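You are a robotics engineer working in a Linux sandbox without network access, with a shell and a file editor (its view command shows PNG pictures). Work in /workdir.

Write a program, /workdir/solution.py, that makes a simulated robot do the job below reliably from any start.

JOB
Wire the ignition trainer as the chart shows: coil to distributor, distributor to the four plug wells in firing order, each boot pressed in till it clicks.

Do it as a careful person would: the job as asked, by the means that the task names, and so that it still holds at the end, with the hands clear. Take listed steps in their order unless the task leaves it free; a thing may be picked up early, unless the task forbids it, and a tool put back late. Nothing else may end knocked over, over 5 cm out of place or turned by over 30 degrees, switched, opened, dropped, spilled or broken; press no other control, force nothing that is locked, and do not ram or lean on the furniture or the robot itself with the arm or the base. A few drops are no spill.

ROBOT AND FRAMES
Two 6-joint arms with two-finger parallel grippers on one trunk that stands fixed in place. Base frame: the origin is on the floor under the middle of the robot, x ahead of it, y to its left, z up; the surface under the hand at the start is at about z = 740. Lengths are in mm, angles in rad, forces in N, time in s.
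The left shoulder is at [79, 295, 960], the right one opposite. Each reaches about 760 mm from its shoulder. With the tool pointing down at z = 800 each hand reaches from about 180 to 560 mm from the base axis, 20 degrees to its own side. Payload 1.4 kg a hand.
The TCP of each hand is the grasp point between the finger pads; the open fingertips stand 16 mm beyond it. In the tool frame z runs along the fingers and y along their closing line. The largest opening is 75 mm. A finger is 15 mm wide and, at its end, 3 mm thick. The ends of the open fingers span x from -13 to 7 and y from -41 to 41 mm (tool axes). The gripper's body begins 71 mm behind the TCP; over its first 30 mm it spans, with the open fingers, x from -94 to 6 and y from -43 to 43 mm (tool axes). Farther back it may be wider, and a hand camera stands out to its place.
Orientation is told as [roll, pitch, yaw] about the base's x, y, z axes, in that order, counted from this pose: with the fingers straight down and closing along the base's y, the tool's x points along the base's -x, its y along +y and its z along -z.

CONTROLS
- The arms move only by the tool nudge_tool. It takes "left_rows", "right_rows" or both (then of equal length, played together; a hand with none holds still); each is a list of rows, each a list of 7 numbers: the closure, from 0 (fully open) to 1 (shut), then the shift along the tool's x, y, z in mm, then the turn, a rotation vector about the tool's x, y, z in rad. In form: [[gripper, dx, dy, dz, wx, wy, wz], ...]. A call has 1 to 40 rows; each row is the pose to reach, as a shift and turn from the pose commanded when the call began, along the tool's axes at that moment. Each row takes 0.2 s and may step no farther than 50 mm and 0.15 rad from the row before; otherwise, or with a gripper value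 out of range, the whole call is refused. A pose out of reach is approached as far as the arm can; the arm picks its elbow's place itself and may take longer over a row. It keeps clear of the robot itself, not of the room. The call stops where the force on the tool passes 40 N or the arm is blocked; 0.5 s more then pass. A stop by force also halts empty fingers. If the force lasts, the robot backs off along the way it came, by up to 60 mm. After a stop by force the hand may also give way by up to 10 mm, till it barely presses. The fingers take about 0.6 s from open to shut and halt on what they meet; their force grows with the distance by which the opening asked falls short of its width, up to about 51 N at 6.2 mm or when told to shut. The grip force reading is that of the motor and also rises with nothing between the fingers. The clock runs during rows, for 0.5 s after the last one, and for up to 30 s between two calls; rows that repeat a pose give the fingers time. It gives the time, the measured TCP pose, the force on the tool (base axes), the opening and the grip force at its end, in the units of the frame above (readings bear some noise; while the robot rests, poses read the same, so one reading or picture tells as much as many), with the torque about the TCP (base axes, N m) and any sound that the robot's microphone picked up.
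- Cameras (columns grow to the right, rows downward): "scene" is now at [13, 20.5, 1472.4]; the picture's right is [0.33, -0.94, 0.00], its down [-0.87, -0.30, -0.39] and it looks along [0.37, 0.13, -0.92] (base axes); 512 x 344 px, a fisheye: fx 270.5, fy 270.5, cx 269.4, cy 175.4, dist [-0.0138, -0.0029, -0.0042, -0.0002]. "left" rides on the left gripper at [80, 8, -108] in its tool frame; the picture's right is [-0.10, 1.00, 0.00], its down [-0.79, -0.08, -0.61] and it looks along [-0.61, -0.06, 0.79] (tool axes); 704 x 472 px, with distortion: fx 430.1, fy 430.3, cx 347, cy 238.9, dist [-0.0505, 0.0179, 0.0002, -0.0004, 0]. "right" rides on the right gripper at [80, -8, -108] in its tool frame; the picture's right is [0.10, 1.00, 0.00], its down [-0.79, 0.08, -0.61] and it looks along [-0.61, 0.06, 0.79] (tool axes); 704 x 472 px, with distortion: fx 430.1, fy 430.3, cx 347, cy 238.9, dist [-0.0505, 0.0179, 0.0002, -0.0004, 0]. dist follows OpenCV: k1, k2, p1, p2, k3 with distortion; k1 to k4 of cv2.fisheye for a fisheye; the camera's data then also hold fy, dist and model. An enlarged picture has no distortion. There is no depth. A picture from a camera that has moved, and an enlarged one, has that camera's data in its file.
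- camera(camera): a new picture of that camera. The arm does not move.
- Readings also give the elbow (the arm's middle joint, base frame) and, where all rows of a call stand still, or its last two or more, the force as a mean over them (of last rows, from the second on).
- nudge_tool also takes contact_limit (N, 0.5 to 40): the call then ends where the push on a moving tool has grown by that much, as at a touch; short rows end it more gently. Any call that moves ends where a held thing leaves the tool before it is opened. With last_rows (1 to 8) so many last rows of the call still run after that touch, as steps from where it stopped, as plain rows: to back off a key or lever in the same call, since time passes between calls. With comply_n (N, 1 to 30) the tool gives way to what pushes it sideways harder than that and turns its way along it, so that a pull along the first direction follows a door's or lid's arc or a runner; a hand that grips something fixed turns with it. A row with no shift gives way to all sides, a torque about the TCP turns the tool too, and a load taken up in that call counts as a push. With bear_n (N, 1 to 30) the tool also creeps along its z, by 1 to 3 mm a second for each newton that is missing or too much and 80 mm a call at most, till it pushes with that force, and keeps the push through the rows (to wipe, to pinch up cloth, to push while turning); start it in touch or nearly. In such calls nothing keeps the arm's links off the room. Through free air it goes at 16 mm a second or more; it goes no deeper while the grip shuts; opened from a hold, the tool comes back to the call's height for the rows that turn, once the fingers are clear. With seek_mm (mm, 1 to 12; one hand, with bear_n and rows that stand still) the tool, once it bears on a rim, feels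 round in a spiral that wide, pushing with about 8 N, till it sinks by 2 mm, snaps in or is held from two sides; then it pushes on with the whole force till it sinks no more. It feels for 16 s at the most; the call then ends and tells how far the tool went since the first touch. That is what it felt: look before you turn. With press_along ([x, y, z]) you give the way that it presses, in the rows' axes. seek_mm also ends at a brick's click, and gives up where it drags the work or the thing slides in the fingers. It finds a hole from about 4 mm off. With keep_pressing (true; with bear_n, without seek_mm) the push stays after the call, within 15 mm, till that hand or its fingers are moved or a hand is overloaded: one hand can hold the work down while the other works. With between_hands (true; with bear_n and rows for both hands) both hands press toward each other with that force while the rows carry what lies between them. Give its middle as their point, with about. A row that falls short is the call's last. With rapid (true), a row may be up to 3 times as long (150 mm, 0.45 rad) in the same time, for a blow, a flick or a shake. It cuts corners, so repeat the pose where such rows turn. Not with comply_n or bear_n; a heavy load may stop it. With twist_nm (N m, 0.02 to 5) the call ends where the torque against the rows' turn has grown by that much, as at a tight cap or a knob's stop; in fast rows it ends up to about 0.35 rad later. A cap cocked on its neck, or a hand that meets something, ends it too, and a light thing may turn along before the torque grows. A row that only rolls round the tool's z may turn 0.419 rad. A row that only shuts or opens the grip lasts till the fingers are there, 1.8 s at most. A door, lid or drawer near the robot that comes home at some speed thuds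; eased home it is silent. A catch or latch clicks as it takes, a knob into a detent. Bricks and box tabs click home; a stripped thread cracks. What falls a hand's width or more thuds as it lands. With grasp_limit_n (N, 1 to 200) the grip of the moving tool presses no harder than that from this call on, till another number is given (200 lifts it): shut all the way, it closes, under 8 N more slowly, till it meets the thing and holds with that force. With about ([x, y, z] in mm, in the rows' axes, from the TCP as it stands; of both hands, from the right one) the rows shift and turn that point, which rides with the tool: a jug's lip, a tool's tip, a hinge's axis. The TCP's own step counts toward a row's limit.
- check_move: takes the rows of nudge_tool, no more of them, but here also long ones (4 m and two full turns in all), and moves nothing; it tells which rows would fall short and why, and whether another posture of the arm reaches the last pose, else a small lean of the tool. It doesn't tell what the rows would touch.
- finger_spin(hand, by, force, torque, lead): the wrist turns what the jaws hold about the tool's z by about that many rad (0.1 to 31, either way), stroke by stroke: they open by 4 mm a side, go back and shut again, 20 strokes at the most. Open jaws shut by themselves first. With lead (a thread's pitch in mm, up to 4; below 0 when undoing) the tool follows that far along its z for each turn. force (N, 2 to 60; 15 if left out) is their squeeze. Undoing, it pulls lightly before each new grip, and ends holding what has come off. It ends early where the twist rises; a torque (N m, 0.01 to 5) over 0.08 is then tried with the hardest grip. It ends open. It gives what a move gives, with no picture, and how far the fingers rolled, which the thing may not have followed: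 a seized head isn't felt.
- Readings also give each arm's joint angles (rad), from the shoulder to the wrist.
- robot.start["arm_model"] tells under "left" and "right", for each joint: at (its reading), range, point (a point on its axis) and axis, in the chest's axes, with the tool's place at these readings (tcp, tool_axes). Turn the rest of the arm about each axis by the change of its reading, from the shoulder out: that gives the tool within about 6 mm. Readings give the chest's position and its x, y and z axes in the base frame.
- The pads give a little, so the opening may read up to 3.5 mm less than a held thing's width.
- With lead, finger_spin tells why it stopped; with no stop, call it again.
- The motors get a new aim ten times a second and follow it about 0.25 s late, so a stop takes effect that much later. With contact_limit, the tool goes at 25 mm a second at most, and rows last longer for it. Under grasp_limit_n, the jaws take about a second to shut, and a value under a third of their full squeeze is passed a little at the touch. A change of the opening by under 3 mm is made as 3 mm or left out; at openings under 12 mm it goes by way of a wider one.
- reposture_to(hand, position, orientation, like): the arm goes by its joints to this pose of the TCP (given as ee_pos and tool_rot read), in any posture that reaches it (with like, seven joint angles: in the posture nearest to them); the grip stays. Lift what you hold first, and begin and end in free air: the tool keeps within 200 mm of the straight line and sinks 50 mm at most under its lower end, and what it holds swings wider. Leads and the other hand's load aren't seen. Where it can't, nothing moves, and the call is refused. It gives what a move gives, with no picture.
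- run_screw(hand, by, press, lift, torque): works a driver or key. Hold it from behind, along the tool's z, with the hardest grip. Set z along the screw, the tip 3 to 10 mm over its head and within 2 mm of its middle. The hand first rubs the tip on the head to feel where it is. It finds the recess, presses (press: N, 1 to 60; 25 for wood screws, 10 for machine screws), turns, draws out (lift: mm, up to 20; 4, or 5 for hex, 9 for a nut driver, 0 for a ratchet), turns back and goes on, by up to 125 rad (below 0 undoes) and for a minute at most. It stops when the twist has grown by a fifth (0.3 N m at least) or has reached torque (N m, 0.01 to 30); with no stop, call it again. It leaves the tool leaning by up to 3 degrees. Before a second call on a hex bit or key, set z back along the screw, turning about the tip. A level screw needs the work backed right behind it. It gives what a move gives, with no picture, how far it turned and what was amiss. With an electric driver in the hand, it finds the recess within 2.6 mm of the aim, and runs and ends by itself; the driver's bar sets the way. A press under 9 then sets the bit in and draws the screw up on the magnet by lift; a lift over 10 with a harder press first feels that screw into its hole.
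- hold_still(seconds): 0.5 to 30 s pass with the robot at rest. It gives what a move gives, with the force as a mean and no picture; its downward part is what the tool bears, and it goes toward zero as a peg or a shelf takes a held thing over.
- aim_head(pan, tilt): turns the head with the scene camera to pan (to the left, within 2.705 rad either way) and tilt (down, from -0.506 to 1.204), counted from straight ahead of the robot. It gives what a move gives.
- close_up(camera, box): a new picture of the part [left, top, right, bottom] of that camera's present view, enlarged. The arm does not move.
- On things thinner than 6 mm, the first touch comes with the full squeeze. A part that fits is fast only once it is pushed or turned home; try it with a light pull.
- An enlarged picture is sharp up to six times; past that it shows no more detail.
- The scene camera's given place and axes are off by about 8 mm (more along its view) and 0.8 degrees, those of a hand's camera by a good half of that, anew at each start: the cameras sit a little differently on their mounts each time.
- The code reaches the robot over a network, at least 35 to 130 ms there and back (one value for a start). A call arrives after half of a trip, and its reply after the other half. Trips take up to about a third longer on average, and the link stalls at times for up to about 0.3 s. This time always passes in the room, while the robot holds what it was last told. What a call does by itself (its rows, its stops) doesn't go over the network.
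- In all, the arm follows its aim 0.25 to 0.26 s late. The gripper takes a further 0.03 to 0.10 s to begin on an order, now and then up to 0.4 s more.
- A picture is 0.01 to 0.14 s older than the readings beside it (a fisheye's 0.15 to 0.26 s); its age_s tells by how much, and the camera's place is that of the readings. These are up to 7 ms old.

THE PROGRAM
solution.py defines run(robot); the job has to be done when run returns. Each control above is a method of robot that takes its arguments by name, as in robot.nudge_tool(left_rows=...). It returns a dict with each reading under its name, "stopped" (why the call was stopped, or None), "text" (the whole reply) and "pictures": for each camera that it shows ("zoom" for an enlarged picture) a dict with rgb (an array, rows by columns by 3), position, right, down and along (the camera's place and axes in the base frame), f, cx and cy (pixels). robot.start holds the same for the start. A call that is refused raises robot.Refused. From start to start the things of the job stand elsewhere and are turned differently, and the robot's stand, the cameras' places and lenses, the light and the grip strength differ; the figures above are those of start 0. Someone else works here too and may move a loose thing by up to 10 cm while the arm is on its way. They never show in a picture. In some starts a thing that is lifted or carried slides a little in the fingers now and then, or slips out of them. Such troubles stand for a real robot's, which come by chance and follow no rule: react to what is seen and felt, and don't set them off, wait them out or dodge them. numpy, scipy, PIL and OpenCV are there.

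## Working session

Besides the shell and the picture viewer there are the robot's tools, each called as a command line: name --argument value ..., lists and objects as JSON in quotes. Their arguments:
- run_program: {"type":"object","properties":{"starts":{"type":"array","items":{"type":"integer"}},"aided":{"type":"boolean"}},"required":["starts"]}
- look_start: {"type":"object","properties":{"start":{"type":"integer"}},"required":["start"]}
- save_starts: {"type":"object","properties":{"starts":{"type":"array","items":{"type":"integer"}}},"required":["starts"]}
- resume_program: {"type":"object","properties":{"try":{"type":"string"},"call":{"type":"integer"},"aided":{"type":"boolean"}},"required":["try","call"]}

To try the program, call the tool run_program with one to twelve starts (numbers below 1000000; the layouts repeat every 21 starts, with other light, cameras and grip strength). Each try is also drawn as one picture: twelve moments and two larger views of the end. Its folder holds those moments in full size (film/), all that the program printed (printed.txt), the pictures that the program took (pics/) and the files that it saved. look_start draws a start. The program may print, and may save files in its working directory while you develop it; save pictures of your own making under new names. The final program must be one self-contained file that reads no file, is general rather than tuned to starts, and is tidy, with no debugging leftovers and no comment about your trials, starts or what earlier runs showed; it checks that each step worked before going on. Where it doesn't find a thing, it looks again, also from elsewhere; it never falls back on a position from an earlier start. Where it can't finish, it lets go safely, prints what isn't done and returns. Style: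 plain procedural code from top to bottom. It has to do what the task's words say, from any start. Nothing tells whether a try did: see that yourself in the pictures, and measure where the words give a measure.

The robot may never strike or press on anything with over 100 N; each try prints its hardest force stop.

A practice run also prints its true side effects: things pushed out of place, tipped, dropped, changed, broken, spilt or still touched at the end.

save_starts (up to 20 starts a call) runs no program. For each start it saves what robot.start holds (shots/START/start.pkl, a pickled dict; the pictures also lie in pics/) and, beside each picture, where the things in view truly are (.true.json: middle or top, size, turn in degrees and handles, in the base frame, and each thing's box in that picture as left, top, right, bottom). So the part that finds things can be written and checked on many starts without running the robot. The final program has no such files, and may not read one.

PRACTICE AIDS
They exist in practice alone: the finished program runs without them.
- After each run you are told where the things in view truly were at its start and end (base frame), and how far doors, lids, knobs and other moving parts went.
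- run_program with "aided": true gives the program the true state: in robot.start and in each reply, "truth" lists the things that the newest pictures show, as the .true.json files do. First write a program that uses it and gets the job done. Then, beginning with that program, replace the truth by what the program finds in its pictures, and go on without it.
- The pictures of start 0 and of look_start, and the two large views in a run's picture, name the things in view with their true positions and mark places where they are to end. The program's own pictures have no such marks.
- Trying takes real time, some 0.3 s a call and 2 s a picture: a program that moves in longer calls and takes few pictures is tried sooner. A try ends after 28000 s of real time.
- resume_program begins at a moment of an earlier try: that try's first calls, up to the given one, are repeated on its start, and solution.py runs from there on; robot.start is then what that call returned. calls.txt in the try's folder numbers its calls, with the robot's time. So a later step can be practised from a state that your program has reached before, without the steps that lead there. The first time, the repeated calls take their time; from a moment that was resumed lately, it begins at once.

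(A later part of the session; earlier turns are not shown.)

```bash
cd /workdir && sed -n 620,1130p solution.py
```

```text
                       look("light", (length + 3,), (-2, 2)), look("light", (-5,), (-8, 8))]
        around = ramp(around - level, 0.1, 0.5).mean(1)
        merit = merit * (0.05 + 0.95 * cord) * dark ** 2 * (0.1 + 0.9 * front) * (0.2 + 0.8 * around)
    return merit ** (1 / len(cams))


def boot_outline(boot, eye, shown=99.0):
    """A boot's edges as seen from the eye, as far back as it is shown behind its nose."""
    def face(back, r, tone, angles, outward):
        centre = tip - back * axis
        edges = arc(centre, r, tone, np.array(angles), side, toward * np.sign((centre - eye) @ outward))
        edges[:, 2] = outward
        return edges

    nose, radius, length = BOOTS[boot.kind]
    tip, axis, tone = boot.tip, boot.axis, BRASS if boot.kind == "short" else DARK
    toward = across(eye - tip, axis)
    side, corners = np.cross(axis, toward), np.linspace(0.3, np.arccos((radius + 0.7) / 8.9), 3)
    corners = np.r_[corners, np.pi - corners]
    parts = [flanks(eye, tip - 3.5 * axis, tip - (nose - 1.5) * axis, radius, tone, 6),
             flanks(eye, tip - (nose + 1) * axis, tip - min(length - 3, nose + shown) * axis, 8.95, DARK, 8),
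             face(0, radius - 1.7, tone, np.r_[0.8:2.34:4j], axis), face(nose, 8.9, DARK, corners, axis)]
    if boot.kind == "short" or shown < length:
        # Only the edge at the nose's root tells a boot that leans toward the eye from one that leans away.
        shoulder, span = tip - nose * axis, np.linspace(1.5 - radius, radius - 1.5, int(radius) + (boot.kind == "long"))
        root = radius if (eye - shoulder) @ axis > 0 else 8.9
        parts.append(arc(shoulder, root, DARK if boot.kind == "short" else -DARK, np.arccos(span / root), side, toward))
        parts[-1][:, 2] = axis
    if shown > length:
        parts += [face(length, 7.5, DARK, corners[[1, 4]], -axis),
                  flanks(eye, tip - (length + 8) * axis, tip - (length + 13) * axis, 4, ANY, 2)]
    return np.concatenate(parts)


def moved_boot(boot, values):
    """The boot, or as many as there are values, after a shift of its middle and a small turn about it."""
    half, axis = BOOTS[boot.kind][2] / 2, unit(boot.axis + np.cross(values[..., 3:], boot.axis))
    return new_boot(boot.kind, boot.colour, boot.tip + values[..., :3] + half * (axis - boot.axis), axis)


def fit_boot(cams, boot, spread):
    """Fit a boot to pictures, given the spread of its shift and turn. Its merit tells how well that went."""
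    def views_of(values):
        return [(cam, boot_outline(moved_boot(boot, values), cam["position"])) for cam in cams]

    dice, best = np.random.default_rng(0), np.zeros((30, 6))
    for scale in (1.0, 0.5, 0.3, 0.15):
        draws = np.vstack([best, *(best + scale * dice.standard_normal((60, 30, 6)))])
        merit = boot_merit(cams, moved_boot(boot, draws * spread)) - 0.004 * np.sum(draws ** 2, 1)
        best = draws[np.argsort(-merit)[:30]]
    reach = np.clip(1.6 * cams[0]["f"] / ((boot.tip - cams[0]["position"]) @ cams[0]["along"]), 2, 6)
    values, _, fit = adjust(views_of, np.zeros(6), np.diag(spread) ** 2, best[0] * spread, (reach, reach, 2, 2), 0.8)
    boot = moved_boot(boot, values)
    boot.merit = np.sqrt(max(merit.max(), 0) * fit)
    return boot


def refit_boot(cam, boot):
    """Fit a boot whose place is known to some millimetres by its outline alone. Gives it as it was if that fails."""
    def views_of(values):
        return [(cam, boot_outline(moved_boot(boot, values), cam["position"]))]

    spread = np.r_[[5.0] * 3, [0.07] * 3]
    prior = np.zeros(6), np.diag(spread) ** 2
    starts = [prior[0]] + [search(views_of, *prior, 3000, seed)[0] for seed in range(2)]
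    values, _, fit = max((adjust(views_of, *prior, start, (6, 4, 2, 2), 0.8) for start in starts),
                         key=lambda fit: fit[2] - 0.01 * np.sum((fit[0] / spread) ** 2))
    return moved_boot(boot, values) if fit > 0.5 else boot


def fit_held(cams, boot, narrowed, spread):
    """Fit a held boot, which the fingers have narrowed by about that share, to pictures in the tool's frame.

    spread is that of its shift along itself, across the fingers and out of them, of its pitch and
    its lean, and of the narrowing."""
    def moved(values):
        return moved_boot(boot, np.r_[values[:3] @ axes, values[3:5] @ axes[1:]])

    def views_of(values):
        edges = boot_outline(moved(values), cams[0]["position"], 9)
        edges[:, 0, 1] -= (edges[:, 0, 1] - moved(values).tip[1]) * (narrowed + values[5])
        return [(cam, edges) for cam in cams]

    axes, cov, fits = np.array([boot.axis, Y, np.cross(boot.axis, Y)]), np.diag(spread) ** 2, []
    for pitch in (-spread[3], 0.0, spread[3]):
        start = search(views_of, np.r_[0, 0, 0, pitch, 0, 0], cov * np.diag([1, 1, 1, 0.1, 1, 1]), 3000)[0]
        values = adjust(views_of, np.zeros(6), cov, start, (6, 4, 3, 2), 0.7)[0]
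        fits.append((np.mean([support(views_of(values), within) for within in (0.5, 1.0, 1.5)]), values))
    merit, values = max(fits, key=lambda fit: fit[0] - 0.01 * np.sum((fit[1] / spread) ** 2))
    boot = moved(values)
    boot.merit, boot.narrowed = merit, narrowed + values[5]
    return boot


# ---------------------------------------------------------------- moving the arms

JOINT_STIFFNESS = np.array([80.0, 80, 80, 10, 10, 10])  # N m per rad
JOINT_PLAY = np.array([6, 11, 9, 10, 8, 6]) / 1000  # lead (rad) at which a joint overcomes its friction
MOST_DROOP = np.array([40, 50, 50, 130, 130, 80]) / 1000
# The robot's deck, mast and shoulders.
STAND = np.array([(0, 0, 170, 440, 0, 885), (-20, 0, 0, 0, 90, 1500),
                  (70, 300, 0, 0, 75, 1020), (70, -300, 0, 0, 75, 1020)], float)


class Trouble(Exception):
    """A step has not worked."""


def new_arm(reply, hand):
    """What is known of an arm: the lead in it and the odds that it is this one, and if the grip is sound for wiring.

    Its slack is, for each joint, the droop and the play under its aim."""
    q = solve(hand, *read_pose(reply, hand))[0]
    return SimpleNamespace(aim=q, closure=0.0, held=None, lead=None, odds=0.0, sound=False, least_opening=0.0,
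                           socket=None, failures=0,
                           errors=np.zeros(19), cov=np.diag(ARM_SPREAD ** 2), calibration=None, view=None,
                           slack=np.c_[np.zeros(6), JOINT_PLAY],
                           slack_cov=np.tile(np.diag([0.005, 0.002]) ** 2, (6, 1, 1)))


def readings(job, hand):
    return solve(hand, *read_pose(job.reply, hand))[0]


def posture(job, hand):
    """The true joint angles."""
    q = readings(job, hand)
    return q + misreading(hand, q, job.arms[hand].errors)


def tool_pose(job, hand):
    return true_tool(hand, readings(job, hand), job.arms[hand].errors)


def opening_of(job, hand):
    return job.reply[hand + "_gripper_width"]


def reach(job, hand, p, R):
    """The true joint angles for tool poses in the world, and their room (rad) to the limits."""
    errors = job.arms[hand].errors
    return solve(hand, p - errors[10:13], R, errors[:6])


def ask(job, control, **arguments):
    """Use a control of the robot. Notes if a boot was heard to snap in or pop out, and if the body was in the way."""
    reply = control(**arguments)
    job.cramped |= "robot's body" in reply["text"]
    job.heard |= {sound for line in reply["text"].splitlines() for sound in ("snap", "pop")
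                  if line.startswith("heard") and sound in line}
    return reply


def send(job, aims):
    """Play rows of joint aims, as many for each hand. Tells whether they all ran."""
    lead_in = max(rows_between(hand, job.arms[hand].aim, rows[0], 44) for hand, rows in aims.items())
    aims = {hand: np.vstack([np.linspace(job.arms[hand].aim, rows[0], 2 + int(lead_in))[1:-1], rows])
            for hand, rows in aims.items()}
    for first in range(0, len(next(iter(aims.values()))), 40):
        rows, ends = {}, {}
        for hand, all_aims in aims.items():
            arm = job.arms[hand]
            chunk = np.clip(all_aims[first:first + 40], JOINT_LOW + 0.01, JOINT_HIGH - 0.01)
            p0, R0 = chain(hand, arm.aim)[:2]
            rows[hand + "_rows"] = [[arm.closure, *((p - p0) @ R0).tolist(), *turn_of(R0.T @ R).tolist()]
                                    for p, R in zip(*chain(hand, chunk)[:2])]
            ends[hand] = chunk[-1]
        job.reply = ask(job, job.robot.nudge_tool, **rows)
        cut_short = job.reply["stopped"] or "short by" in job.reply["text"]
        for hand, end in ends.items():
            job.arms[hand].aim = end
        for hand in SIDE if job.reply["stopped"] else aims if cut_short else ():
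            rest_here(job, hand)
        for hand, arm in job.arms.items():
            if arm.held and opening_of(job, hand) < arm.least_opening:
                arm.held = None
                raise Trouble(f"a boot has slipped out of the {hand} hand")
        if cut_short:
            return False
    return True


def rest_here(job, hand):
    """After a stop, make the pose that the arm has reached its aim."""
    job.arms[hand].aim = readings(job, hand)
    try:
        job.reply = ask(job, job.robot.reposture_to, hand=hand, position=job.reply[hand + "_ee_pos"],
                        orientation=job.reply[hand + "_tool_rot"], like=job.reply[hand + "_joint angles"])
    except job.robot.Refused as refusal:
        print(f"The {hand} arm stays as it is: {refusal}")


def learn_slack(arm, before, aims, after):
    """Follow each joint's droop and play from where it came to rest under the aims."""
    for j in range(6):
        (droop, play), q, last = arm.slack[j], before[j], None
        for aim in aims[:, j]:
            if abs(aim - droop - q) > play - 1e-5:
                last = aim, np.sign(aim - droop - q)
                q = aim - droop - play * last[1]
        arm.slack_cov[j] += np.diag([0.0005 ** 2 + (0.002 * size(after - before)) ** 2, 0.0002 ** 2])
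        if last is not None:
            H, surprise = np.array([1, last[1]]), np.clip(q - after[j], -0.025, 0.025)
            arm.slack_cov[j, 0, 0] += (0.5 * surprise) ** 2
            gain = arm.slack_cov[j] @ H / (H @ arm.slack_cov[j] @ H + 0.004 ** 2)
            arm.slack[j] += gain * surprise
            arm.slack_cov[j] -= np.outer(gain, H @ arm.slack_cov[j])
    wound, play = aims[-1] - after, 1.1 * arm.slack[:, 1]
    arm.slack[:, 0] = np.clip(arm.slack[:, 0], wound - play, wound + play)
    arm.slack = np.clip(arm.slack, np.c_[-MOST_DROOP, 0.3 * JOINT_PLAY], np.c_[MOST_DROOP, 2.2 * JOINT_PLAY])


def rows_between(hand, a, b, pace):
    p, R = chain(hand, np.linspace(a, b, 5))[:2]
    swing = max(size(turn_of(R[k].T @ R[k + 1])) for k in range(4))
    return 4 * max(size(np.diff(p, axis=0)).max() / pace, swing / min(0.09, pace / 250))


def follow(job, paths, pace=30, free=True, ease=1, rest=2):
    """Take the hands through postures, each joint's aim leading by its slack. Tells if they got through.

    pace is in mm a row, and it is reached and left over ease rows."""
    lengths = {}
    for hand, path in paths.items():
        path = np.vstack([posture(job, hand), path])
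        steps = [rows_between(hand, a, b, pace) + 1e-6 for a, b in itertools.pairwise(path)]
        lengths[hand] = path, np.r_[0, np.cumsum(steps)]
    count = int(np.ceil(max(along[-1] for _, along in lengths.values())))
    shares = np.r_[0, np.cumsum(np.convolve(np.ones(count), np.hanning(ease + 2)[1:-1]))]
    aims, before = {}, {hand: readings(job, hand) for hand in paths}
    for hand, (path, along) in lengths.items():
        arm, at = job.arms[hand], along[-1] * shares / shares[-1]
        rows = np.stack([np.interp(at, along, joint) for joint in path.T], 1)
        rows = np.array([q - misreading(hand, q - misreading(hand, q, arm.errors), arm.errors) for q in rows])
        lead = arm.slack[:, 1] * np.clip(np.diff(rows, axis=0) / np.diff(shares / shares[-1])[:, None] / 0.0012, -1, 1)
        lead = np.vstack([lead] + [lead[-1]] * rest + [0 * lead[-1]])
        aims[hand] = np.vstack([rows[1:]] + [rows[-1]] * (rest + 1)) + arm.slack[:, 0] + lead
    done = send(job, aims)
    if done and free:
        for hand in paths:
            learn_slack(job.arms[hand], before[hand], aims[hand], readings(job, hand))
    return done


def straight(job, hand, p, R, start=None):
    """Postures along a straight line to a tool pose, and their least room."""
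    p0, R0 = start or tool_pose(job, hand)
    swing = turn_of(R @ R0.T)
    share = np.linspace(0, 1, 2 + int(size(p - p0) / 15 + size(swing) / 0.1))[1:]
    q, room = reach(job, hand, p0 + share[:, None] * (p - p0), about(unit(swing), share * size(swing)) @ R0)
    return q, room.min()


def glide(job, hand, p, R, pace=20, free=True):
    path, room = straight(job, hand, p, R)
    return room > 0 and follow(job, {hand: path}, pace, free)


def settle(job, hand, p, R, within=0.8, tries=4):
    """Bring the tool closely to a pose nearby."""
    for _ in range(tries):
        now, axes = tool_pose(job, hand)
        if size(now - p) < within and size(turn_of(axes.T @ R)) < within / 80:
            break
        glide(job, hand, p, R, 10)
    return size(tool_pose(job, hand)[0] - p)


def set_fingers(job, hand, opening):
    arm = job.arms[hand]
    arm.closure = float(np.clip(1 - opening / 75, 0, 1))
    send(job, {hand: np.array([arm.aim] * 4)})


# ---------------------------------------------------------------- keeping clear

def hand_balls(hand, opening):
    """Balls (x, y, z, radius) that fill the hand, in the tool's frame; the fingers' come first."""
    ridge = [(6.5 - t / 2, t / 2, z, t / 2) for z, t in ((14.5, 3), (4, 5), (-8, 7), (-24, 13), (-40, 19), (-54, 25))]
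    slant = [(x + 2, 2, z - 1, 2) for x, _, z in FINGER_SLANT[[0, 2, 3, 4, 5]]] + [(-50, 5, -56, 5)]
    fingers = [(x, s * (y + opening / 2), z, r) for x, y, z, r in ridge + slant for s in (1, -1)]
    flank = [(x, 38, -76, 5) for x in (-89, 1)] + [(x, 25, -86, 20) for x in (-76, -44, -12)]
    body = [(x, s * y, z, r) for x, y, z, r in flank for s in (1, -1)]
    y = 8 * SIDE[hand]
    return np.array(fingers + body + [(-44, 0, -128, 38), (45, y, -110, 10), (84, y, -113, 18)])


def arm_balls(job, hand, q, opening=None, held=None):
    """Places and radii of balls that fill the hand, a boot in it and the forearm, at postures q."""
    balls = hand_balls(hand, opening_of(job, hand) if opening is None else opening)
    if held:
        balls = np.vstack([balls, [(*held.tip - back * held.axis, r) for back, r in ((5, 5), (22, 9))]])
    p, R, joints, _ = chain(hand, q)
    share = np.linspace(0, 1, 5)[:, None]
    forearm = joints[..., 2:3, :] + share * (joints[..., 3:4, :] - joints[..., 2:3, :])
    places = np.concatenate([p[..., None, :] + balls[:, :3] @ np.swapaxes(R, -1, -2), forearm, joints[..., 4:5, :]], -2)
    return places + job.arms[hand].errors[10:13], np.r_[balls[:, 3], [38] * 6]


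def solids_of(job, wide=False):
    """The trainer with the boots that are in it, and the chart behind it; wide adds the cords' arches."""
    arches = [(0, SOCKETS[name][1], 20, 70, 30, 985) for name in job.seated if wide]
    return np.vstack([with_boots(job.seated), (300, -150, 200, 700, 0, 1015), *arches])


def room_around(job, hand, q, opening=None, wide=False):
    """How far (mm) the arm stays from the table, and from all else, at postures q.

    The robot keeps clear of its own stand by its readings, so these have to be clear of it as well."""
    arm = job.arms[hand]
    places, radii = arm_balls(job, hand, q, opening, arm.held)
    as_read = arm_balls(job, hand, q - arm.errors[:6], opening, arm.held)[0] - arm.errors[10:13]
    others, other_radii = arm_balls(job, OTHER[hand], posture(job, OTHER[hand]))
    big = other_radii > 4
    gaps = [gap_to(STAND, places) + 10, gap_to(STAND, as_read) - job.berth,
            (size(places[..., None, :] - others[big]) - other_radii[big]).min(-1) - 12]
    if job.site:
        gaps.append(gap_to(solids_of(job, wide), to_trainer(job.site, places)))
    return (places[..., 2] - radii).min(-1) - TABLE, (np.min(gaps, 0) - radii).min(-1)


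def travel(job, hand, p, R, pace=36):
    """Take the hand to a pose by a way that keeps clear, over and around what is between."""
    start, (goal, room) = posture(job, hand), reach(job, hand, p, R)
    if room < 0:
        raise Trouble(f"a pose is out of the {hand} arm's reach")
    s, stops = SIDE[hand], [start, goal]
    places = [(at + UP * up - X * back, axes) for at, axes in (tool_pose(job, hand), (p, R))
              for up, back in ((50, 0), (110, 0), (170, 0), (30, 70), (100, 90), (170, 90))]
    places += [(np.array([300, s * y, 980]), tool_axes(0, 0.3)) for y in (150, 300, 450)]
    stops += [q for q, room in (reach(job, hand, *place) for place in places) if room > 0.02]
    costs, share = np.zeros((len(stops), len(stops))), np.linspace(0, 1, 12)[:, None]
    for a, b in itertools.combinations(range(len(stops)), 2):
        way = stops[a] + share * (stops[b] - stops[a])
        length = 0.25 + size(stops[b] - stops[a])
        table, hard = room_around(job, hand, way)
        soft = np.minimum(room_around(job, hand, way, wide=True)[1], table - 20)
        costs[a, b] = length * (1 + np.mean(np.clip(25 - soft, 0, 60)) / 6 + np.mean(np.clip(20 - hard, 0, 60)) / 2)
        costs[a, b] += 3 * np.clip(6 - min(table[1:].min(), hard[1:].min()), 0, 60)
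    before = dijkstra(costs, directed=False, indices=0, return_predecessors=True)[1]
    way = [1]
    while before[way[0]] > 0:
        way.insert(0, before[way[0]])
    if not follow(job, {hand: [stops[k] for k in way]}, pace, ease=12 if job.arms[hand].held else 1):
        raise Trouble(f"the {hand} arm was stopped on its way")


def haul(job, hand, p, R, pace):
    """Take the hand to a pose so that the held lead goes straight, and thus stays off the trainer."""
    held, (goal, room) = job.arms[hand].held, reach(job, hand, p, R)
    share, offsets = np.linspace(0, 1, 24)[:, None], job.arms[hand].errors[:6]
    path = (1 - share) * posture(job, hand) + share * goal
    low, high = np.minimum(JOINT_LOW + offsets + 0.1, path), np.maximum(JOINT_HIGH + offsets - 0.1, path)
    for _ in range(30):
        places, frames, points, axes = chain(hand, path)
        cord, axis = places + frames @ (held.back - 110 * held.axis), frames @ held.axis
        # A boot that sets out and arrives along the table is kept from swinging across it.
        lever = 200 * max(axis[0] @ axis[-1], 0)
        marks = np.c_[cord, lever * axis[:, 0]]
        slopes = np.dstack([np.cross(axes, cord[:, None] - points), lever * np.cross(axes, axis[:, None])[..., 0]])
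        miss = marks[0] + (marks[-1] - marks[0]) * share - marks
        pulls = np.linalg.solve(np.swapaxes(slopes, 1, 2) @ slopes + 100 ** 2 * np.eye(4), miss[..., None])
        path = np.clip(path + (slopes @ pulls)[..., 0], low, high)
    table, other = room_around(job, hand, path, wide=True)
    clear = room > 0 and min(table.min(), other.min()) > min(0, other[0], other[-1]) - 3
    if not clear or not follow(job, {hand: path[1:]}, pace, ease=12):
        travel(job, hand, p, R, pace)


def park(job, hand):
    """Take the hand out to its side, where it hides nothing from the scene camera."""
    place = np.array([170, SIDE[hand] * 580, 990])
    if size(tool_pose(job, hand)[0] - place) > 30:
        travel(job, hand, place, tool_axes(SIDE[hand] * 1.0, 0.15))


# ---------------------------------------------------------------- taking pictures

def scene_picture(job, point=None, half=45):
    """The scene camera's picture, whole or enlarged around a point, with the camera's error taken off."""
    if point is None:
        job.scene = picture = ask(job, job.robot.camera, camera="scene")["pictures"]["scene"]
    else:
        pixel = project(nudged_camera(job.scene, job.scene_error), point)
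        picture = enlarged(job, "scene", job.scene, pixel, (half, half))
    return nudged_camera(prepared(picture), job.scene_error)


def enlarged(job, camera, whole, pixel, half):
    height, width = whole["rgb"].shape[:2]
    middle = np.clip(pixel, half, np.subtract((width, height), half))
    box = [int(round(v)) for v in (*(middle - half), *(middle + half))]
    return ask(job, job.robot.close_up, camera=camera, box=box)["pictures"]["zoom"]


def hand_picture(job, hand, around=None):
    """A hand camera's picture, whole or enlarged around a point in the tool's frame."""
    arm = job.arms[hand]
    if around is None:
        arm.view = picture = ask(job, job.robot.camera, camera=hand)["pictures"][hand]
    else:
        picture = enlarged(job, hand, arm.view, project(placed(arm.view, *mount(hand, arm.errors)), around), (117, 78))
    hidden = blotted(placed(picture, *mount(hand, arm.errors)), finger_bodies(opening_of(job, hand)), 7)
    return dict(prepared(picture), joints=readings(job, hand), hidden=hidden)


# ---------------------------------------------------------------- getting to know the place

HEAD_POSES = ((0, 1.1), (0.2, 1.0), (-0.2, 1.15))


def look_anew(job):
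    """Turn the head to its next pose, and find the trainer in its view. Once found, the trainer fixes the world."""
    for _ in HEAD_POSES:
        pan, tilt = next(job.head_poses)
        job.reply = ask(job, job.robot.aim_head, pan=pan, tilt=tilt)
        send(job, {"left": np.array([job.arms["left"].aim])})
        whole = scene_picture(job)
        rough = np.r_[job.site.origin[:2], job.site.yaw] if job.site else spot_trainer(whole)
        cams = [scene_picture(job, to_world(site_at(rough), (0, y, 800))) for y in (30, -160, -350)]
        values, fit = fit_trainer(cams, rough, job.seated, known=bool(job.site))
        if fit > 0.4:
            job.site, job.scene_error = job.site or site_at(values), job.scene_error + values[3:]
            return
    raise Trouble("the trainer was not found")


# Views for each arm's calibration: the point looked at (trainer's frame), the tool's azimuth
# and tilt, and the distance.
CALIBRATION_VIEWS = {
    "left": (((0, -30, 800), -0.3, 0.3, 340), ((0, 20, 820), 0.5, 0.7, 260), ((0, 20, 820), -1.2, 0.5, 250),
             ((0, -20, 830), -0.7, 0.85, 240), ((-20, 60, 790), 1.3, 0.15, 270)),
    "right": (((0, -300, 790), 0.2, 0.3, 340), ((0, -370, 790), -0.5, 0.6, 250), ((0, -330, 790), 1.3, 0.4, 260),
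              ((0, -60, 810), 0.8, 0.8, 250), ((-20, -380, 780), -1.3, 0.15, 270)),
}


def calibrate(job, hand):
    """Tie the arm's readings to the world by looking at the trainer from several postures."""
    arm, good, mounted = job.arms[hand], 0, False
    for point, azimuth, tilt, distance in CALIBRATION_VIEWS[hand]:
        R = tool_axes(azimuth + job.site.yaw, tilt)
        places = (to_world(job.site, point) - R @ mount(hand, arm.errors)[0]
                  - np.arange(distance, distance + 200, 20)[:, None] * (R @ unit([-0.38, 0, 0.92])))
        q, room = reach(job, hand, places, R[None])
        usable = (room > 0.08) & (np.minimum(*room_around(job, hand, q)) > 45)
        if not usable.any():
            continue
        try:
            travel(job, hand, places[usable.argmax()], R)
        except Trouble:
            continue
        picture = hand_picture(job, hand)
        if not mounted:
            errors, cov, fit = find_mount(hand, picture, opening_of(job, hand), arm.errors, arm.cov)
            mounted = fit > 0.75
            if not mounted:
                continue
            arm.errors, arm.cov = errors, cov
            picture = hand_picture(job, hand)
        _, errors, cov, fit = learn_from(hand, [picture], partial(trainer_outline, job.site), arm.errors, arm.cov)
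        if fit > 0.45:
            arm.errors, arm.cov, good = errors, cov, good + 1
    if good < 2:
        raise Trouble(f"the {hand} arm could not be calibrated")
    arm.calibration = arm.errors.copy(), arm.cov.copy()


def new_job(robot):
    """What is known of the robot, the trainer and the leads."""
    return SimpleNamespace(robot=robot, reply=robot.start, arms={hand: new_arm(robot.start, hand) for hand in SIDE},
                           head_poses=itertools.cycle(HEAD_POSES), scene=None, scene_error=np.zeros(6), site=None,
                           lying={}, tried=[], laid=0, cramped=False, berth=0.0, heard=set(), seated=set())


# ---------------------------------------------------------------- finding the leads

FLAT_FROM, FLAT_SIZE = np.array([110.0, 400, TABLE + BOOT_RADIUS]), (392, 1100)  # far left corner; rows, columns
COVERED = 0.73  # the share of its light that a cord keeps at most where something lies on it


def flat_view(site, cams):
    """Pictures of the scene camera joined into one that looks straight down, a pixel to the mm."""
    eye, (rows, columns) = cams[0]["position"], FLAT_SIZE
    down, right, f = (FLAT_FROM - to_trainer(site, eye)) * (1, 1, -1)
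    view = placed({"f": f, "cx": right, "cy": down}, eye, -site.axes.T[[1, 0, 2]])
    points = at_height(view, np.stack(np.meshgrid(np.arange(columns), np.arange(rows)), -1), FLAT_FROM[2])
    rgb, best = np.zeros((rows, columns, 3), np.float32), np.zeros((rows, columns))
    for cam in cams:
        pixels = project(cam, points)
        inside = np.minimum(pixels, np.subtract(cam["rgb"].shape[1::-1], 1) - pixels).min(-1)
        rgb = np.where((inside > best)[..., None], sample(cam["rgb"].astype(np.float32), pixels), rgb)
        best = np.maximum(best, inside)
    table = np.median(rgb[200:][best[200:] > 0], 0)
    rgb[best == 0] = table
    cast = np.log(table + 20)
    return tinted(prepared(dict(view, rgb=rgb.astype(np.uint8))), cast - cast.mean())


def resting_places(site, cam, pixels):
    """Where things seen at these pixels are, if they lie on the table or on the trainer."""
    heights = np.arange(860, TABLE + BOOT_RADIUS - 1, -3.0)
    places = at_height(cam, pixels[:, None], heights[:, None])
    lands = gap_to(TRAINER_SOLIDS, to_trainer(site, places - BOOT_RADIUS * UP)) < 0
    lands[:, -1] = True
    return places[np.arange(len(pixels)), lands.argmax(1)]


def cord_ends(cam, colour, reach, step):
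    """Pixels of dark rubber that have the cord's colour within reach (px)."""
    near = cv2.dilate(cam[colour], np.ones((2 * reach + 1,) * 2, np.uint8))
```

```bash
cd /workdir && sed -n 1130,1590p solution.py
```

```text
    near = cv2.dilate(cam[colour], np.ones((2 * reach + 1,) * 2, np.uint8))
    return step * np.argwhere(((near > 0.6) & (cam["rubber"] > 0.6))[::step, ::step])[:, ::-1].astype(float)


def loose_boots(site, view):
    """The boots that lie about, the surest first."""
    found, ways = [], heading(np.linspace(0, 2 * np.pi, 60, endpoint=False))
    for kind, colour in (("short", "blue"), ("short", "red"), ("long", "red")):
        pixels = cord_ends(view, colour, 8, 2)
        backs = np.repeat(resting_places(site, view, pixels), len(ways), 0)
        axes = np.tile(ways, (len(pixels), 1))
        likely = np.flatnonzero([sample(view[colour], project(view, (back - 10 * ways)[:, None]))[:, 0] > 0.5
                                 for back in backs[::len(ways)]])
        for chunk in np.array_split(likely, 1 + len(likely) // 20000) if len(likely) else ():
            tips = backs[chunk] + BOOTS[kind][2] * axes[chunk]
            merit = boot_merit([view], new_boot(kind, colour, tips, axes[chunk]))
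            found += [(m, new_boot(kind, colour, *pose)) for m, *pose in zip(merit, tips, axes[chunk]) if m > 0.25]
    boots, taken = [], np.zeros((1, 1, 3))
    for _, boot in sorted(found, key=lambda entry: -entry[0]):
        if np.mean(size(np.linspace(boot.back, boot.tip, 6) - taken).min(0) < 12) < 0.5:
            boots.append(fit_boot([view], boot, np.array([2, 2, 0.1, 0.01, 0.01, 0.07])))
            taken = np.vstack([taken, np.linspace(boots[-1].back, boots[-1].tip, 12)[:, None]])
    return boots


def trace_cords(view, boots, colour):
    """For each two boots, the best lit way between them along cords of this colour, and under other things.

    Its dips are the places where it gets dark, as a cord does where something lies on it."""
    from_cord = ndimage.distance_transform_edt(np.maximum(view["red"], view["blue"]) < 0.5)
    ends = project(view, [boot.back - 10 * boot.axis for boot in boots])[:, ::-1]
    ends = np.clip(np.round(ends).astype(int), 1, np.subtract(FLAT_SIZE, 2))
    way = (from_cord < 4) | (from_cord < 28) & (view["rubber"] > 0.5)
    way[tuple(ends.T)], way[[0, -1]], way[:, [0, -1]] = True, False, False
    nodes, index, cords = np.argwhere(way), np.cumsum(way).reshape(way.shape) - 1, {}
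    beside = nodes + np.array([(0, 1), (1, 0), (1, 1), (1, -1)])[:, None]
    step, a = np.nonzero(way[beside[..., 0], beside[..., 1]])
    b, ends = index[tuple(beside[step, a].T)], index[tuple(ends.T)]
    glow = view["smooth"][way] @ ((1, -1, 0) if colour == "red" else (-1, 0, 1))
    glow /= np.percentile(np.r_[glow[view[colour][way] > 0.5], 100], 85)
    costs = size(nodes[a] - nodes[b]) * (1 + 4 * np.clip(2 - glow[a] - glow[b], 0, 2))
    graph = coo_matrix((costs, (a, b)), (len(nodes),) * 2)
    before = dijkstra(graph, directed=False, indices=ends, return_predecessors=True)[1]
    for first, second in itertools.permutations(range(len(boots)), 2):
        path = [ends[first]]
        while before[second, path[-1]] >= 0:
            path.append(before[second, path[-1]])
        if len(path) > 100:
            pixels = ndimage.gaussian_filter1d(nodes[path, ::-1].astype(float), 3, axis=0, mode="nearest")
            shade = glow[path] / ndimage.maximum_filter1d(np.maximum(glow[path], 0.1), 61)
            runs, count = ndimage.label(ndimage.minimum_filter1d(shade[8:-8], 25) < COVERED)
            dips = [8 + np.where(runs == run + 1, shade[8:-8], 1).argmin() for run in range(count)]
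            cords[first, second] = SimpleNamespace(pixels=pixels, dips=pixels[dips], shown=np.mean(glow[path] > 0.4),
                                                   length=(size(np.diff(pixels, axis=0)).sum() + 14) / 1.017)
    return cords


def boot_for(socket):
    """The kind and the colour of the boot that belongs in a socket."""
    return "long" if "well" in socket else "short", "blue" if socket in ("coil", "centre") else "red"


def sort_out(site, view, boots, leads):
    """Give each boot its odds of belonging to each of the leads, by the lengths of the cords between.

    Tells how each lead lies: the places along it, and those where it passes under something."""
    cords, choices = {colour: trace_cords(view, boots, colour) for colour in ("red", "blue")}, []
    for lead in leads:
        (left, colour), (right, _) = (boot_for(socket) for socket in LEADS[lead][1:])
        options = [(0.002 * boot.merit, None, a) for a, boot in enumerate(boots)
                   if boot.colour == colour and boot.kind in (left, right)]
        for (a, b), cord in cords[colour].items():
            if (boots[a].kind, boots[b].kind) == (left, right):
                doubt = 6 + 2 * np.sum(resting_places(site, view, cord.pixels[::10])[:, 2] > 770)
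                weight = boots[a].merit * boots[b].merit * cord.shown ** 6 * 0.3 ** len(cord.dips) * 6 / doubt
                options.append((weight / (1 + ((cord.length - LEADS[lead][0]) / doubt) ** 2) ** 1.5, cord, a, b))
        choices.append(sorted(options, key=lambda option: -option[0])[:8] + [(0.0005, None)])
    odds, guesses = np.zeros((len(boots), len(leads))), []
    for choice in itertools.product(*choices):
        used = [k for option in choice for k in option[2:]]
        if len(set(used)) == len(used):
            guesses.append((np.prod([option[0] for option in choice]), choice))
            for column, option in enumerate(choice):
                odds[list(option[2:]), column] += guesses[-1][0]
    for boot, row in zip(boots, odds / sum(weight for weight, _ in guesses)):
        boot.odds = dict(zip(leads, row))
    lying = {}
    for lead, (_, cord, *ends) in zip(leads, max(guesses, key=lambda guess: guess[0])[1]):
        if ends:
            places, dips = np.linspace(boots[ends[0]].tip, boots[ends[0]].back, 6), np.zeros((0, 3))
            if cord:
                along = resting_places(site, view, np.vstack([cord.dips, cord.pixels[::10]]))
                dips, along = np.split(along, [len(cord.dips)])
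                places = np.vstack([places, along, np.linspace(boots[ends[1]].back, boots[ends[1]].tip, 6)])
            lying[lead] = SimpleNamespace(places=places, dips=dips)
    return lying


def times_under(lying, lead, other):
    """At how many places a lead goes under something where the other lead passes."""
    if lead == other or lead not in lying:
        return 0
    return np.sum(size(lying[other].places - lying[lead].dips[:, None]).min(1) < 18)


def crossings(a, b):
    """How often two lines of places cross, as seen from above."""
    def straddled(p, q):
        return np.diff(np.cross(np.diff(p, axis=0)[:, None], q - p[:-1, None])[..., 2] > 0, axis=1)

    return np.sum(straddled(a, b) & straddled(b, a).T)


def uppermost(lying, lead):
    """The top one of the leads that lie on this one, or itself; and with it the lead that it may be twisted with."""
    pile = [lead]
    while above := [other for other in lying if other not in pile and times_under(lying, pile[-1], other)]:
        pile.append(min(above, key=lambda other: len(lying[other].dips)))
    top = pile[-1]
    for other in lying.keys() - {top} if top in lying else ():
        count, below = crossings(lying[top].places, lying[other].places), times_under(lying, other, top)
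        if count and (below and times_under(lying, top, other) or count % 2 == 0 and below < 2):
            return [top, other]
    return [top]


def survey(job):
    """A flat view of the table with the hands out of the way, and the loose boots in it."""
    for hand in SIDE:
        park(job, hand)
    scene_picture(job)
    view = flat_view(job.site, [scene_picture(job, to_world(job.site, (-130, y, 745)), 62)
                                for y in (230, -10, -250, -500)])
    seated = project(view, [mouth_of(job, socket) + up * UP for socket in job.seated for up in (10, 30, 50)] or [-UP])
    boots = [boot for boot in loose_boots(job.site, view)
             if boot.merit > 0.3 and size(seated - project(view, boot.back)).min() > 22]
    job.lying = sort_out(job.site, view, boots, leads_left(job)) if boots else {}
    return view, boots


# ---------------------------------------------------------------- taking a boot

# The angle between the fingers and a boot. Its tip then is in the hand camera's view, and its cord
# passes the fingers' slides.
GRIP_SLANT, HANGING_SLANT = 1.07, 1.17
GRIP_BACK = {"short": 30.0, "long": 39.0, "cord": 110.0}  # from the tip to where the fingers hold
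GRIP_DEPTH = 9.0  # of the boot's axis beyond the TCP
STAND_OFF = 65.0


def grip_pose(boot, approach, slant, by_cord=False):
    """The tool's pose on a boot or its cord, for one or many directions (square to the boot) from which it comes.

    With a slant below zero the hand is turned round, its camera on the side of the cord."""
    z = np.cos(slant) * boot.axis + abs(np.sin(slant)) * approach
    x = np.sin(slant) * boot.axis - np.sign(slant) * np.cos(slant) * approach
    back, depth = (GRIP_BACK["cord"], 4.0) if by_cord else (GRIP_BACK[boot.kind], GRIP_DEPTH)
    return boot.tip - back * boot.axis - depth * z, np.stack([x, np.cross(z, x), z], -1)


def in_fingers(boot, p, R):
    """The boot in the frame of a tool that shuts on it at this pose."""
    return new_boot(boot.kind, boot.colour, (boot.tip - p) @ R * (1, 0, 1), unit(boot.axis @ R * (1, 0, 1)))


def plan_grip(job, hand, boot, liked, slants):
    """The cost, approach and slant of the best way to take a boot, near the approach that is liked."""
    swings, plans = np.linspace(-np.pi, np.pi, 36, endpoint=False), []
    approaches = about(boot.axis, swings) @ across(liked, boot.axis)
    for slant in slants:
        p, R = grip_pose(boot, approaches, slant)
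        q, room = reach(job, hand, p - np.array([0, 0.5, 1])[:, None, None] * STAND_OFF * R[..., 2], R[None])
        table, other = room_around(job, hand, q, 31)
        cords = room_around(job, hand, q, 31, wide=True)[1].min(0)
        room, table, other = room.min(0), table.min(0), other.min(0)
        costs = (np.abs(swings) + 2 * abs(slant - slants[0]) + 8 * np.clip(0.15 - room, 0, 1)
                 + 0.4 * np.clip(1 - table, 0, 99) + 0.1 * np.clip(15 - other, 0, 99)
                 + 0.5 * np.clip(7 - other, 0, 99) + 0.05 * np.clip(5 - cords, 0, 99))
        costs[(room < 0.03) | (table < -11) | (other < -2)] = np.inf
        plans.append((costs.min(), approaches[costs.argmin()], slant))
    return min(plans, key=lambda plan: plan[0])


def boot_picture(job, hand, around=None):
    return tinted(hand_camera(hand, hand_picture(job, hand, around), job.arms[hand].errors))


def close_on(job, hand, boot, approach, slant, deeper=0.0, by_cord=False):
    """Go in from the stand-off and shut the fingers on the boot, or on the cord behind it."""
    p, R = grip_pose(boot, across(approach, boot.axis), slant, by_cord)
    least, most = (2, 9) if by_cord else (7.5, 19)
    arm = job.arms[hand]
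    settle(job, hand, p - 26 * R[:, 2], R, 1.5, 2)
    # A cord may curve away from the fingers.
    for farther in (0, 11, 22) if by_cord else (0,):
        glide(job, hand, p + (deeper + farther) * R[:, 2], R, 5, free=False)
        at, axes = tool_pose(job, hand)
        set_fingers(job, hand, 0)
        if least < opening_of(job, hand) < most:
            arm.held, arm.least_opening, arm.failures = in_fingers(boot, at, axes), least, 0
            return
        set_fingers(job, hand, opening_of(job, hand) + 30)
    glide(job, hand, p - STAND_OFF * R[:, 2], R)
    raise Trouble(f"the {hand} hand has missed a boot")


def measure_held(job, hand, pictures, afresh):
    """Measure how the boot lies in the hand: afresh, or where it can have moved by little."""
    arm = job.arms[hand]
    cams = [placed(picture, *mount(hand, arm.errors)) for picture in pictures]
    spread = np.array([6, 1.5, 7, 0.15, 0.05, 0.08] if afresh else [1.5, 0.7, 1.5, 0.05, 0.03, 0.02])
    held = fit_held(cams, arm.held, np.clip(1 - opening_of(job, hand) / 16, 0, 1), spread)
    if held.merit < 0.4:
        raise Trouble(f"the boot is not seen in the {hand} hand")
    arm.held = held


def held_pictures(job, hand, whole):
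    """An enlarged picture of the held boot's tip, after a whole one if that is asked for."""
    held = job.arms[hand].held
    pictures = [hand_picture(job, hand)] if whole else []
    return pictures + [hand_picture(job, hand, held.tip + (16 - BOOTS[held.kind][0]) * held.axis)]


def without_boot(job, hand, picture):
    """The picture with what the held boot hides left out."""
    held, cam = job.arms[hand].held, placed(picture, *mount(hand, job.arms[hand].errors))
    nose, radius, length = BOOTS[held.kind]
    outward = np.cross(held.axis, Y)
    parts = [np.vstack([arc(held.tip - back * held.axis, r, ANY, RING, Y, outward)[:, 0] for back in ends])
             for r, ends in ((radius, (0, nose)), (BOOT_RADIUS, (nose, length)))]
    return dict(picture, hidden=picture["hidden"] | blotted(cam, parts, 7))


def well_held(job, hand):
    """Measure the held boot, and tell whether it lies in the fingers so that it can be plugged in."""
    try:
        measure_held(job, hand, held_pictures(job, hand, True), afresh=True)
    except Trouble:
        return False
    held = job.arms[hand].held
    grip = held.tip[0] / held.axis[0]
    depth, behind = held.tip[2] - grip * held.axis[2], grip - GRIP_BACK[held.kind]
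    return -12 < depth < 19 and -8 < behind < 15 and 0.8 < np.arccos(held.axis[2]) < 1.3


def take_lying(job, hand, boot, approach, slant):
    p, R = grip_pose(boot, approach, slant)
    set_fingers(job, hand, 31)
    travel(job, hand, p - STAND_OFF * R[:, 2], R)
    cam = boot_picture(job, hand)
    seen = fit_boot([cam], boot, np.array([6, 6, 4, 0.07, 0.07, 0.08]))
    if seen.merit < 0.4:
        raise Trouble("a boot is no longer where it was")
    # Where the arm cannot quite turn to the boot as it is seen now, the fingers turn the boot as they shut.
    back = GRIP_BACK[boot.kind]
    for share in (1, 0.5, 0):
        axis = unit(share * seen.axis + (1 - share) * boot.axis)
        aimed = new_boot(boot.kind, boot.colour, seen.tip + back * (axis - seen.axis), axis)
        p, R = grip_pose(aimed, across(approach, axis), slant)
        if straight(job, hand, p, R)[1] > 0.015:
            break
    else:
        raise Trouble("a boot lies just out of reach")
    close_on(job, hand, aimed, approach, slant)
    at, axes = tool_pose(job, hand)
    glide(job, hand, at + 50 * UP, axes)


# ---------------------------------------------------------------- holding a lead up

HOIST_PITCH = 0.45  # by which the held boot points down
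# How the free boot hangs then. For a cord's length: how far its back is beside and below the held
# boot's back, and how it leans.
HANGING = np.array([(240, 190, 127, 0.5), (280, 187, 186, 0.3), (370, 175, 286, 0.12), (490, 155, 419, 0.03),
                    (590, 140, 520, 0.0)])


def held_boot(job, hand):
    """The boot that a hand holds, in the world."""
    (p, R), held = tool_pose(job, hand), job.arms[hand].held
    return new_boot(held.kind, held.colour, p + R @ held.tip, R @ held.axis)


def holding_axes(held, axis, approach):
    """The tool's axes at which the held boot has this axis, the fingers coming along approach."""
    inward = across(UP, held.axis)
    return (np.stack(np.broadcast_arrays(axis, approach, np.cross(axis, approach)), -1)
            @ np.array([held.axis, inward, np.cross(held.axis, inward)]))


def plan_hoist(job, hand, place, side):
    """The best way to hold the lead so that the back of its free boot hangs at the place, the hand to this side.

    Gives the cost, the tool's pose and that boot's axis."""
    arm, swings, plans = job.arms[hand], np.arange(-2.4, 2.5, 0.15), []
    aside, below, lean = (np.interp(LEADS[arm.lead][0], HANGING[:, 0], column) for column in HANGING.T[1:])
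    for bearing in np.arange(0.3, 2.6, 0.2):
        outward = heading(side * bearing)
        axis = np.cos(HOIST_PITCH) * outward - np.sin(HOIST_PITCH) * UP
        R = holding_axes(arm.held, axis, about(axis, swings) @ across(-UP, axis))
        p = place + aside * outward + below * UP - R @ arm.held.back
        q, room = reach(job, hand, p, R)
        costs = (2 * abs(bearing - 1.45) + 0.3 * np.abs(swings) + 6 * np.clip(0.25 - room, 0, 9) + 20 * (room < 0.04)
                 + 0.03 * np.clip(40 - np.minimum(*room_around(job, hand, q, wide=True)), 0, 999))
        plans.append((costs.min(), p[costs.argmin()], R[costs.argmin()], -np.sin(lean) * outward - np.cos(lean) * UP))
    return min(plans, key=lambda plan: plan[0])


def hoist(job, hand, places, side):
    """Hold the lead up with its free boot at the first of the places that suits the arm. Gives that boot's axis."""
    plans = [plan_hoist(job, hand, np.array(place), side) for place in places]
    _, p, R, axis = plans[np.argmin([plan[0] + 0.6 * rank for rank, plan in enumerate(plans)])]
    haul(job, hand, p, R, 24)
    return axis


def spot_boot(job, hand, expected, spread):
    """The loose boot in the hand's view that is most like the expected one, within about spread (mm) of it."""
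    cam, dice = boot_picture(job, hand), np.random.default_rng(0)
    depth = (expected.back - cam["position"]) @ cam["along"]
    pixels = cord_ends(cam, expected.colour, int(9 * cam["f"] / depth), 3)
    pixels = pixels[size(pixels - project(cam, expected.back)) < 1.2 * spread * cam["f"] / depth]
    for socket, up in itertools.product(job.seated, range(0, 55, 9)):
        pixels = pixels[size(np.cross(ray(cam, pixels), mouth_of(job, socket) + up * UP - cam["position"])) > 13]
    if not len(pixels):
        return None
    sights = ray(cam, pixels[dice.integers(len(pixels), size=30000)])
    ranges = size(expected.back - cam["position"]) + spread * dice.uniform(-1, 1, (len(sights), 1))
    axes = unit(expected.axis + 0.25 * dice.standard_normal(sights.shape))
    tips = cam["position"] + ranges * sights + BOOTS[expected.kind][2] * axes
    best = boot_merit([cam], new_boot(expected.kind, expected.colour, tips, axes)).argmax()
    sideways = across(axes[best], sights[best])
    axis = unit(sideways + sights[best] * (expected.axis @ sights[best]) / size(np.cross(expected.axis, sights[best])))
    boot = fit_boot([cam], new_boot(expected.kind, expected.colour, tips[best], axis), np.r_[[8.0] * 3, [0.1] * 3])
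    return boot if boot.merit > 0.45 else None


def look_at(job, hand, point, azimuth, distance):
    """Bring the hand to where its camera sees the point from the side, from near this azimuth."""
    options = [(abs(swing) + abs(tilt - 0.95), tool_axes(azimuth + swing, tilt))
               for swing in np.arange(-0.6, 0.61, 0.15) for tilt in (0.5, 0.75, 0.95)]
    costs, R = (np.array(part) for part in zip(*options))
    p = point - R @ (mount(hand, job.arms[hand].errors)[0] + distance * unit([-0.45, 0, 0.89]))
    q, room = reach(job, hand, p, R)
    costs += 10 * np.clip(0.12 - room, 0, 9) + 0.05 * np.clip(30 - np.minimum(*room_around(job, hand, q)), 0, 999)
    travel(job, hand, p[costs.argmin()], R[costs.argmin()])


def take_hanging(job, hand, boot, steeper=0.0, by_cord=False):
    """Take a boot that hangs in the air, coming along the table's edge with nothing dark behind it."""
    cost, approach, slant = plan_grip(job, hand, boot, heading(-1.6 * SIDE[hand]), (HANGING_SLANT,))
    if not np.isfinite(cost):
        raise Trouble("a hanging boot is out of reach")
    p, R = grip_pose(boot, approach, slant)
    travel(job, hand, p - STAND_OFF * R[:, 2], R)
    sightings = []
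    for tolerance in np.linspace(2.3, 4.5, 12):
        seen = spot_boot(job, hand, boot, 45)
        if not seen:
            raise Trouble("a hanging boot was lost from view")
        sightings.append(seen)
        tips = np.array([each.tip for each in sightings[-3:]])
        swing = size(tips - tips.mean(0)).max()
        if swing > tolerance:
            sightings = []
        elif len(sightings) == 3:
            break
        job.reply = ask(job, job.robot.hold_still, seconds=0.5 if sightings else min(1 + swing, 12))
    else:
        raise Trouble("a hanging boot does not come to rest")
    boot = new_boot(boot.kind, boot.colour, tips.mean(0), unit(sum(each.axis for each in sightings)))
    p, R = tool_pose(job, hand)
    boot = refit_boot(boot_picture(job, hand, ((boot.tip + boot.back) / 2 - p) @ R), boot)
    close_on(job, hand, boot, approach, slant + steeper, -3, by_cord)


def let_go(job, hand, distance=STAND_OFF, opening=30):
    job.arms[hand].held = None
    set_fingers(job, hand, opening)
    p, R = tool_pose(job, hand)
    glide(job, hand, p - distance * R[:, 2], R)


RUN_IN = 70.0  # by which a lead is dragged straight as it is laid down


def owner_of(lead, boot, hand):
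    """The hand that is to plug in a boot of this lead; this hand, if either will do."""
    return hand if boot.kind == boot_for(sockets_of(lead)[hand])[0] else OTHER[hand]


def plan_laying(job, hand, held, lead):
    """The best way to lay a lead out straight in front of the trainer, clear of those that are wired before it.

    Gives the cost, the tool's pose as it lets go, and the direction from there to the free end."""
    length, owner, order = LEADS[lead][0], owner_of(lead, held, hand), leads_left(job)
    s = SIDE[owner]
    x, y, angle = np.array(list(itertools.product(range(-210, -100, 15), range(-510, 340, 30),
                                                  np.linspace(-0.24, 0.24, 9)))).T
    backs = to_world(job.site, np.c_[x, y, 0 * x + TABLE + BOOT_RADIUS + 5])
    angle = angle + job.site.yaw + s * np.pi / 2
    lines = backs[:, None] - heading(angle)[:, None] * np.linspace(-60, length + 60 + RUN_IN, 24)[:, None]
    outside = np.maximum(np.abs(to_trainer(job.site, lines)[..., :2] - (-150, -125)) - (45, 505), 0)
    costs = (0.15 * size(outside).max(1) + np.abs(lines[:, 12, 1]) / 300 + np.abs(x + 150) * length / 25000
             + 0.03 * np.clip(-390 - s * lines[:, -1, 1], 0, 999))
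    for other, way in job.lying.items():
        if other != lead and other in order:
            weight = 12 if other == order[0] else 4 if order.index(other) < order.index(lead) else 1.5
            costs += weight * np.clip((38 - cKDTree(way.places).query(lines)[0].min(1)) / 22, 0, 1)
    k, bend, swing = np.array(list(itertools.product(range(len(x)), np.arange(0, 1.7, 0.4), (-0.4, 0, 0.4)))).T
    k = k.astype(int)
    axes = heading(angle[k] + s * bend)
    boots = new_boot(held.kind, held.colour, backs[k] + BOOTS[held.kind][2] * axes, axes)
    R = holding_axes(held, axes, np.sin(swing)[:, None] * np.cross(UP, axes) - np.cos(swing)[:, None] * UP)
    p = boots.tip - R @ held.tip
    (q, room), (_, grip_room) = reach(job, hand, p, R), reach(job, owner, *grip_pose(boots, -UP, GRIP_SLANT))
    costs = (costs[k] + 5 * bend + 2 * np.abs(swing) + 30 * np.clip(0.2 - np.minimum(room, grip_room), 0, 9)
             + 30 * (room < 0.06) + 0.15 * np.clip(-215 - to_trainer(job.site, boots.tip)[:, 0], 0, 999))
    best = np.argsort(costs)[:300]
    table, other = room_around(job, hand, q[best], 30)
    costs = costs[best] + 0.2 * np.clip(15 - other, 0, 99) + 0.4 * np.clip(-table, 0, 99)
    best = best[costs.argmin()]
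    return costs.min(), p[best], R[best], -heading(angle[k[best]])


def lay_down(job, hand):
    """Let the held lead's free end down on the table, drag it straight and let go of it."""
    held, lead = job.arms[hand].held, job.arms[hand].lead
    s = SIDE[owner_of(lead, held, hand)]
    _, p, R, way = plan_laying(job, hand, held, lead)
    x, y = (p + R @ held.back + (LEADS[lead][0] + RUN_IN) * way)[:2]
    hoist(job, hand, [(x, s * (max(s * y, -330) + nearer), 820) for nearer in (0, 30, 90, 160, 240)], s)
    at, axes = tool_pose(job, hand)
    haul(job, hand, at - 50 * UP, axes, 16)
    haul(job, hand, p + 25 * UP, R, 16)
    glide(job, hand, p, R, 5, free=False)
    let_go(job, hand)
    job.lying[lead] = SimpleNamespace(places=p + np.arange(-40, LEADS[lead][0] + 80, 10)[:, None] * way)


# ---------------------------------------------------------------- plugging in

# For each socket, in the trainer's frame: the azimuth at which the hand fits between the other
# boots, and the place (x, y from the socket) from which it comes in.
WAYS_IN = {"coil": (-0.7, 0, 0), "centre": (0.8, 0, 0),
           "tower 1": (-0.65, -20, 15), "well 1": (0.9, -16, -20),
           "tower 3": (-0.6, -33, 23), "well 3": (0.7, -31, -26),
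           "tower 4": (-0.72, -71, 63), "well 4": (0.5, -35, -19),
           "tower 2": (0.78, -100, -68), "well 2": (0.6, -58, -40)}
LOOKS_FARTHER = {"short": 0.0, "long": 2.3}  # than it is, a held boot's tip to the hand camera


def mouth_of(job, socket):
    return to_world(job.site, SOCKETS[socket])


def way_into(job, socket):
    return heading(WAYS_IN[socket][0] + job.site.yaw)
```

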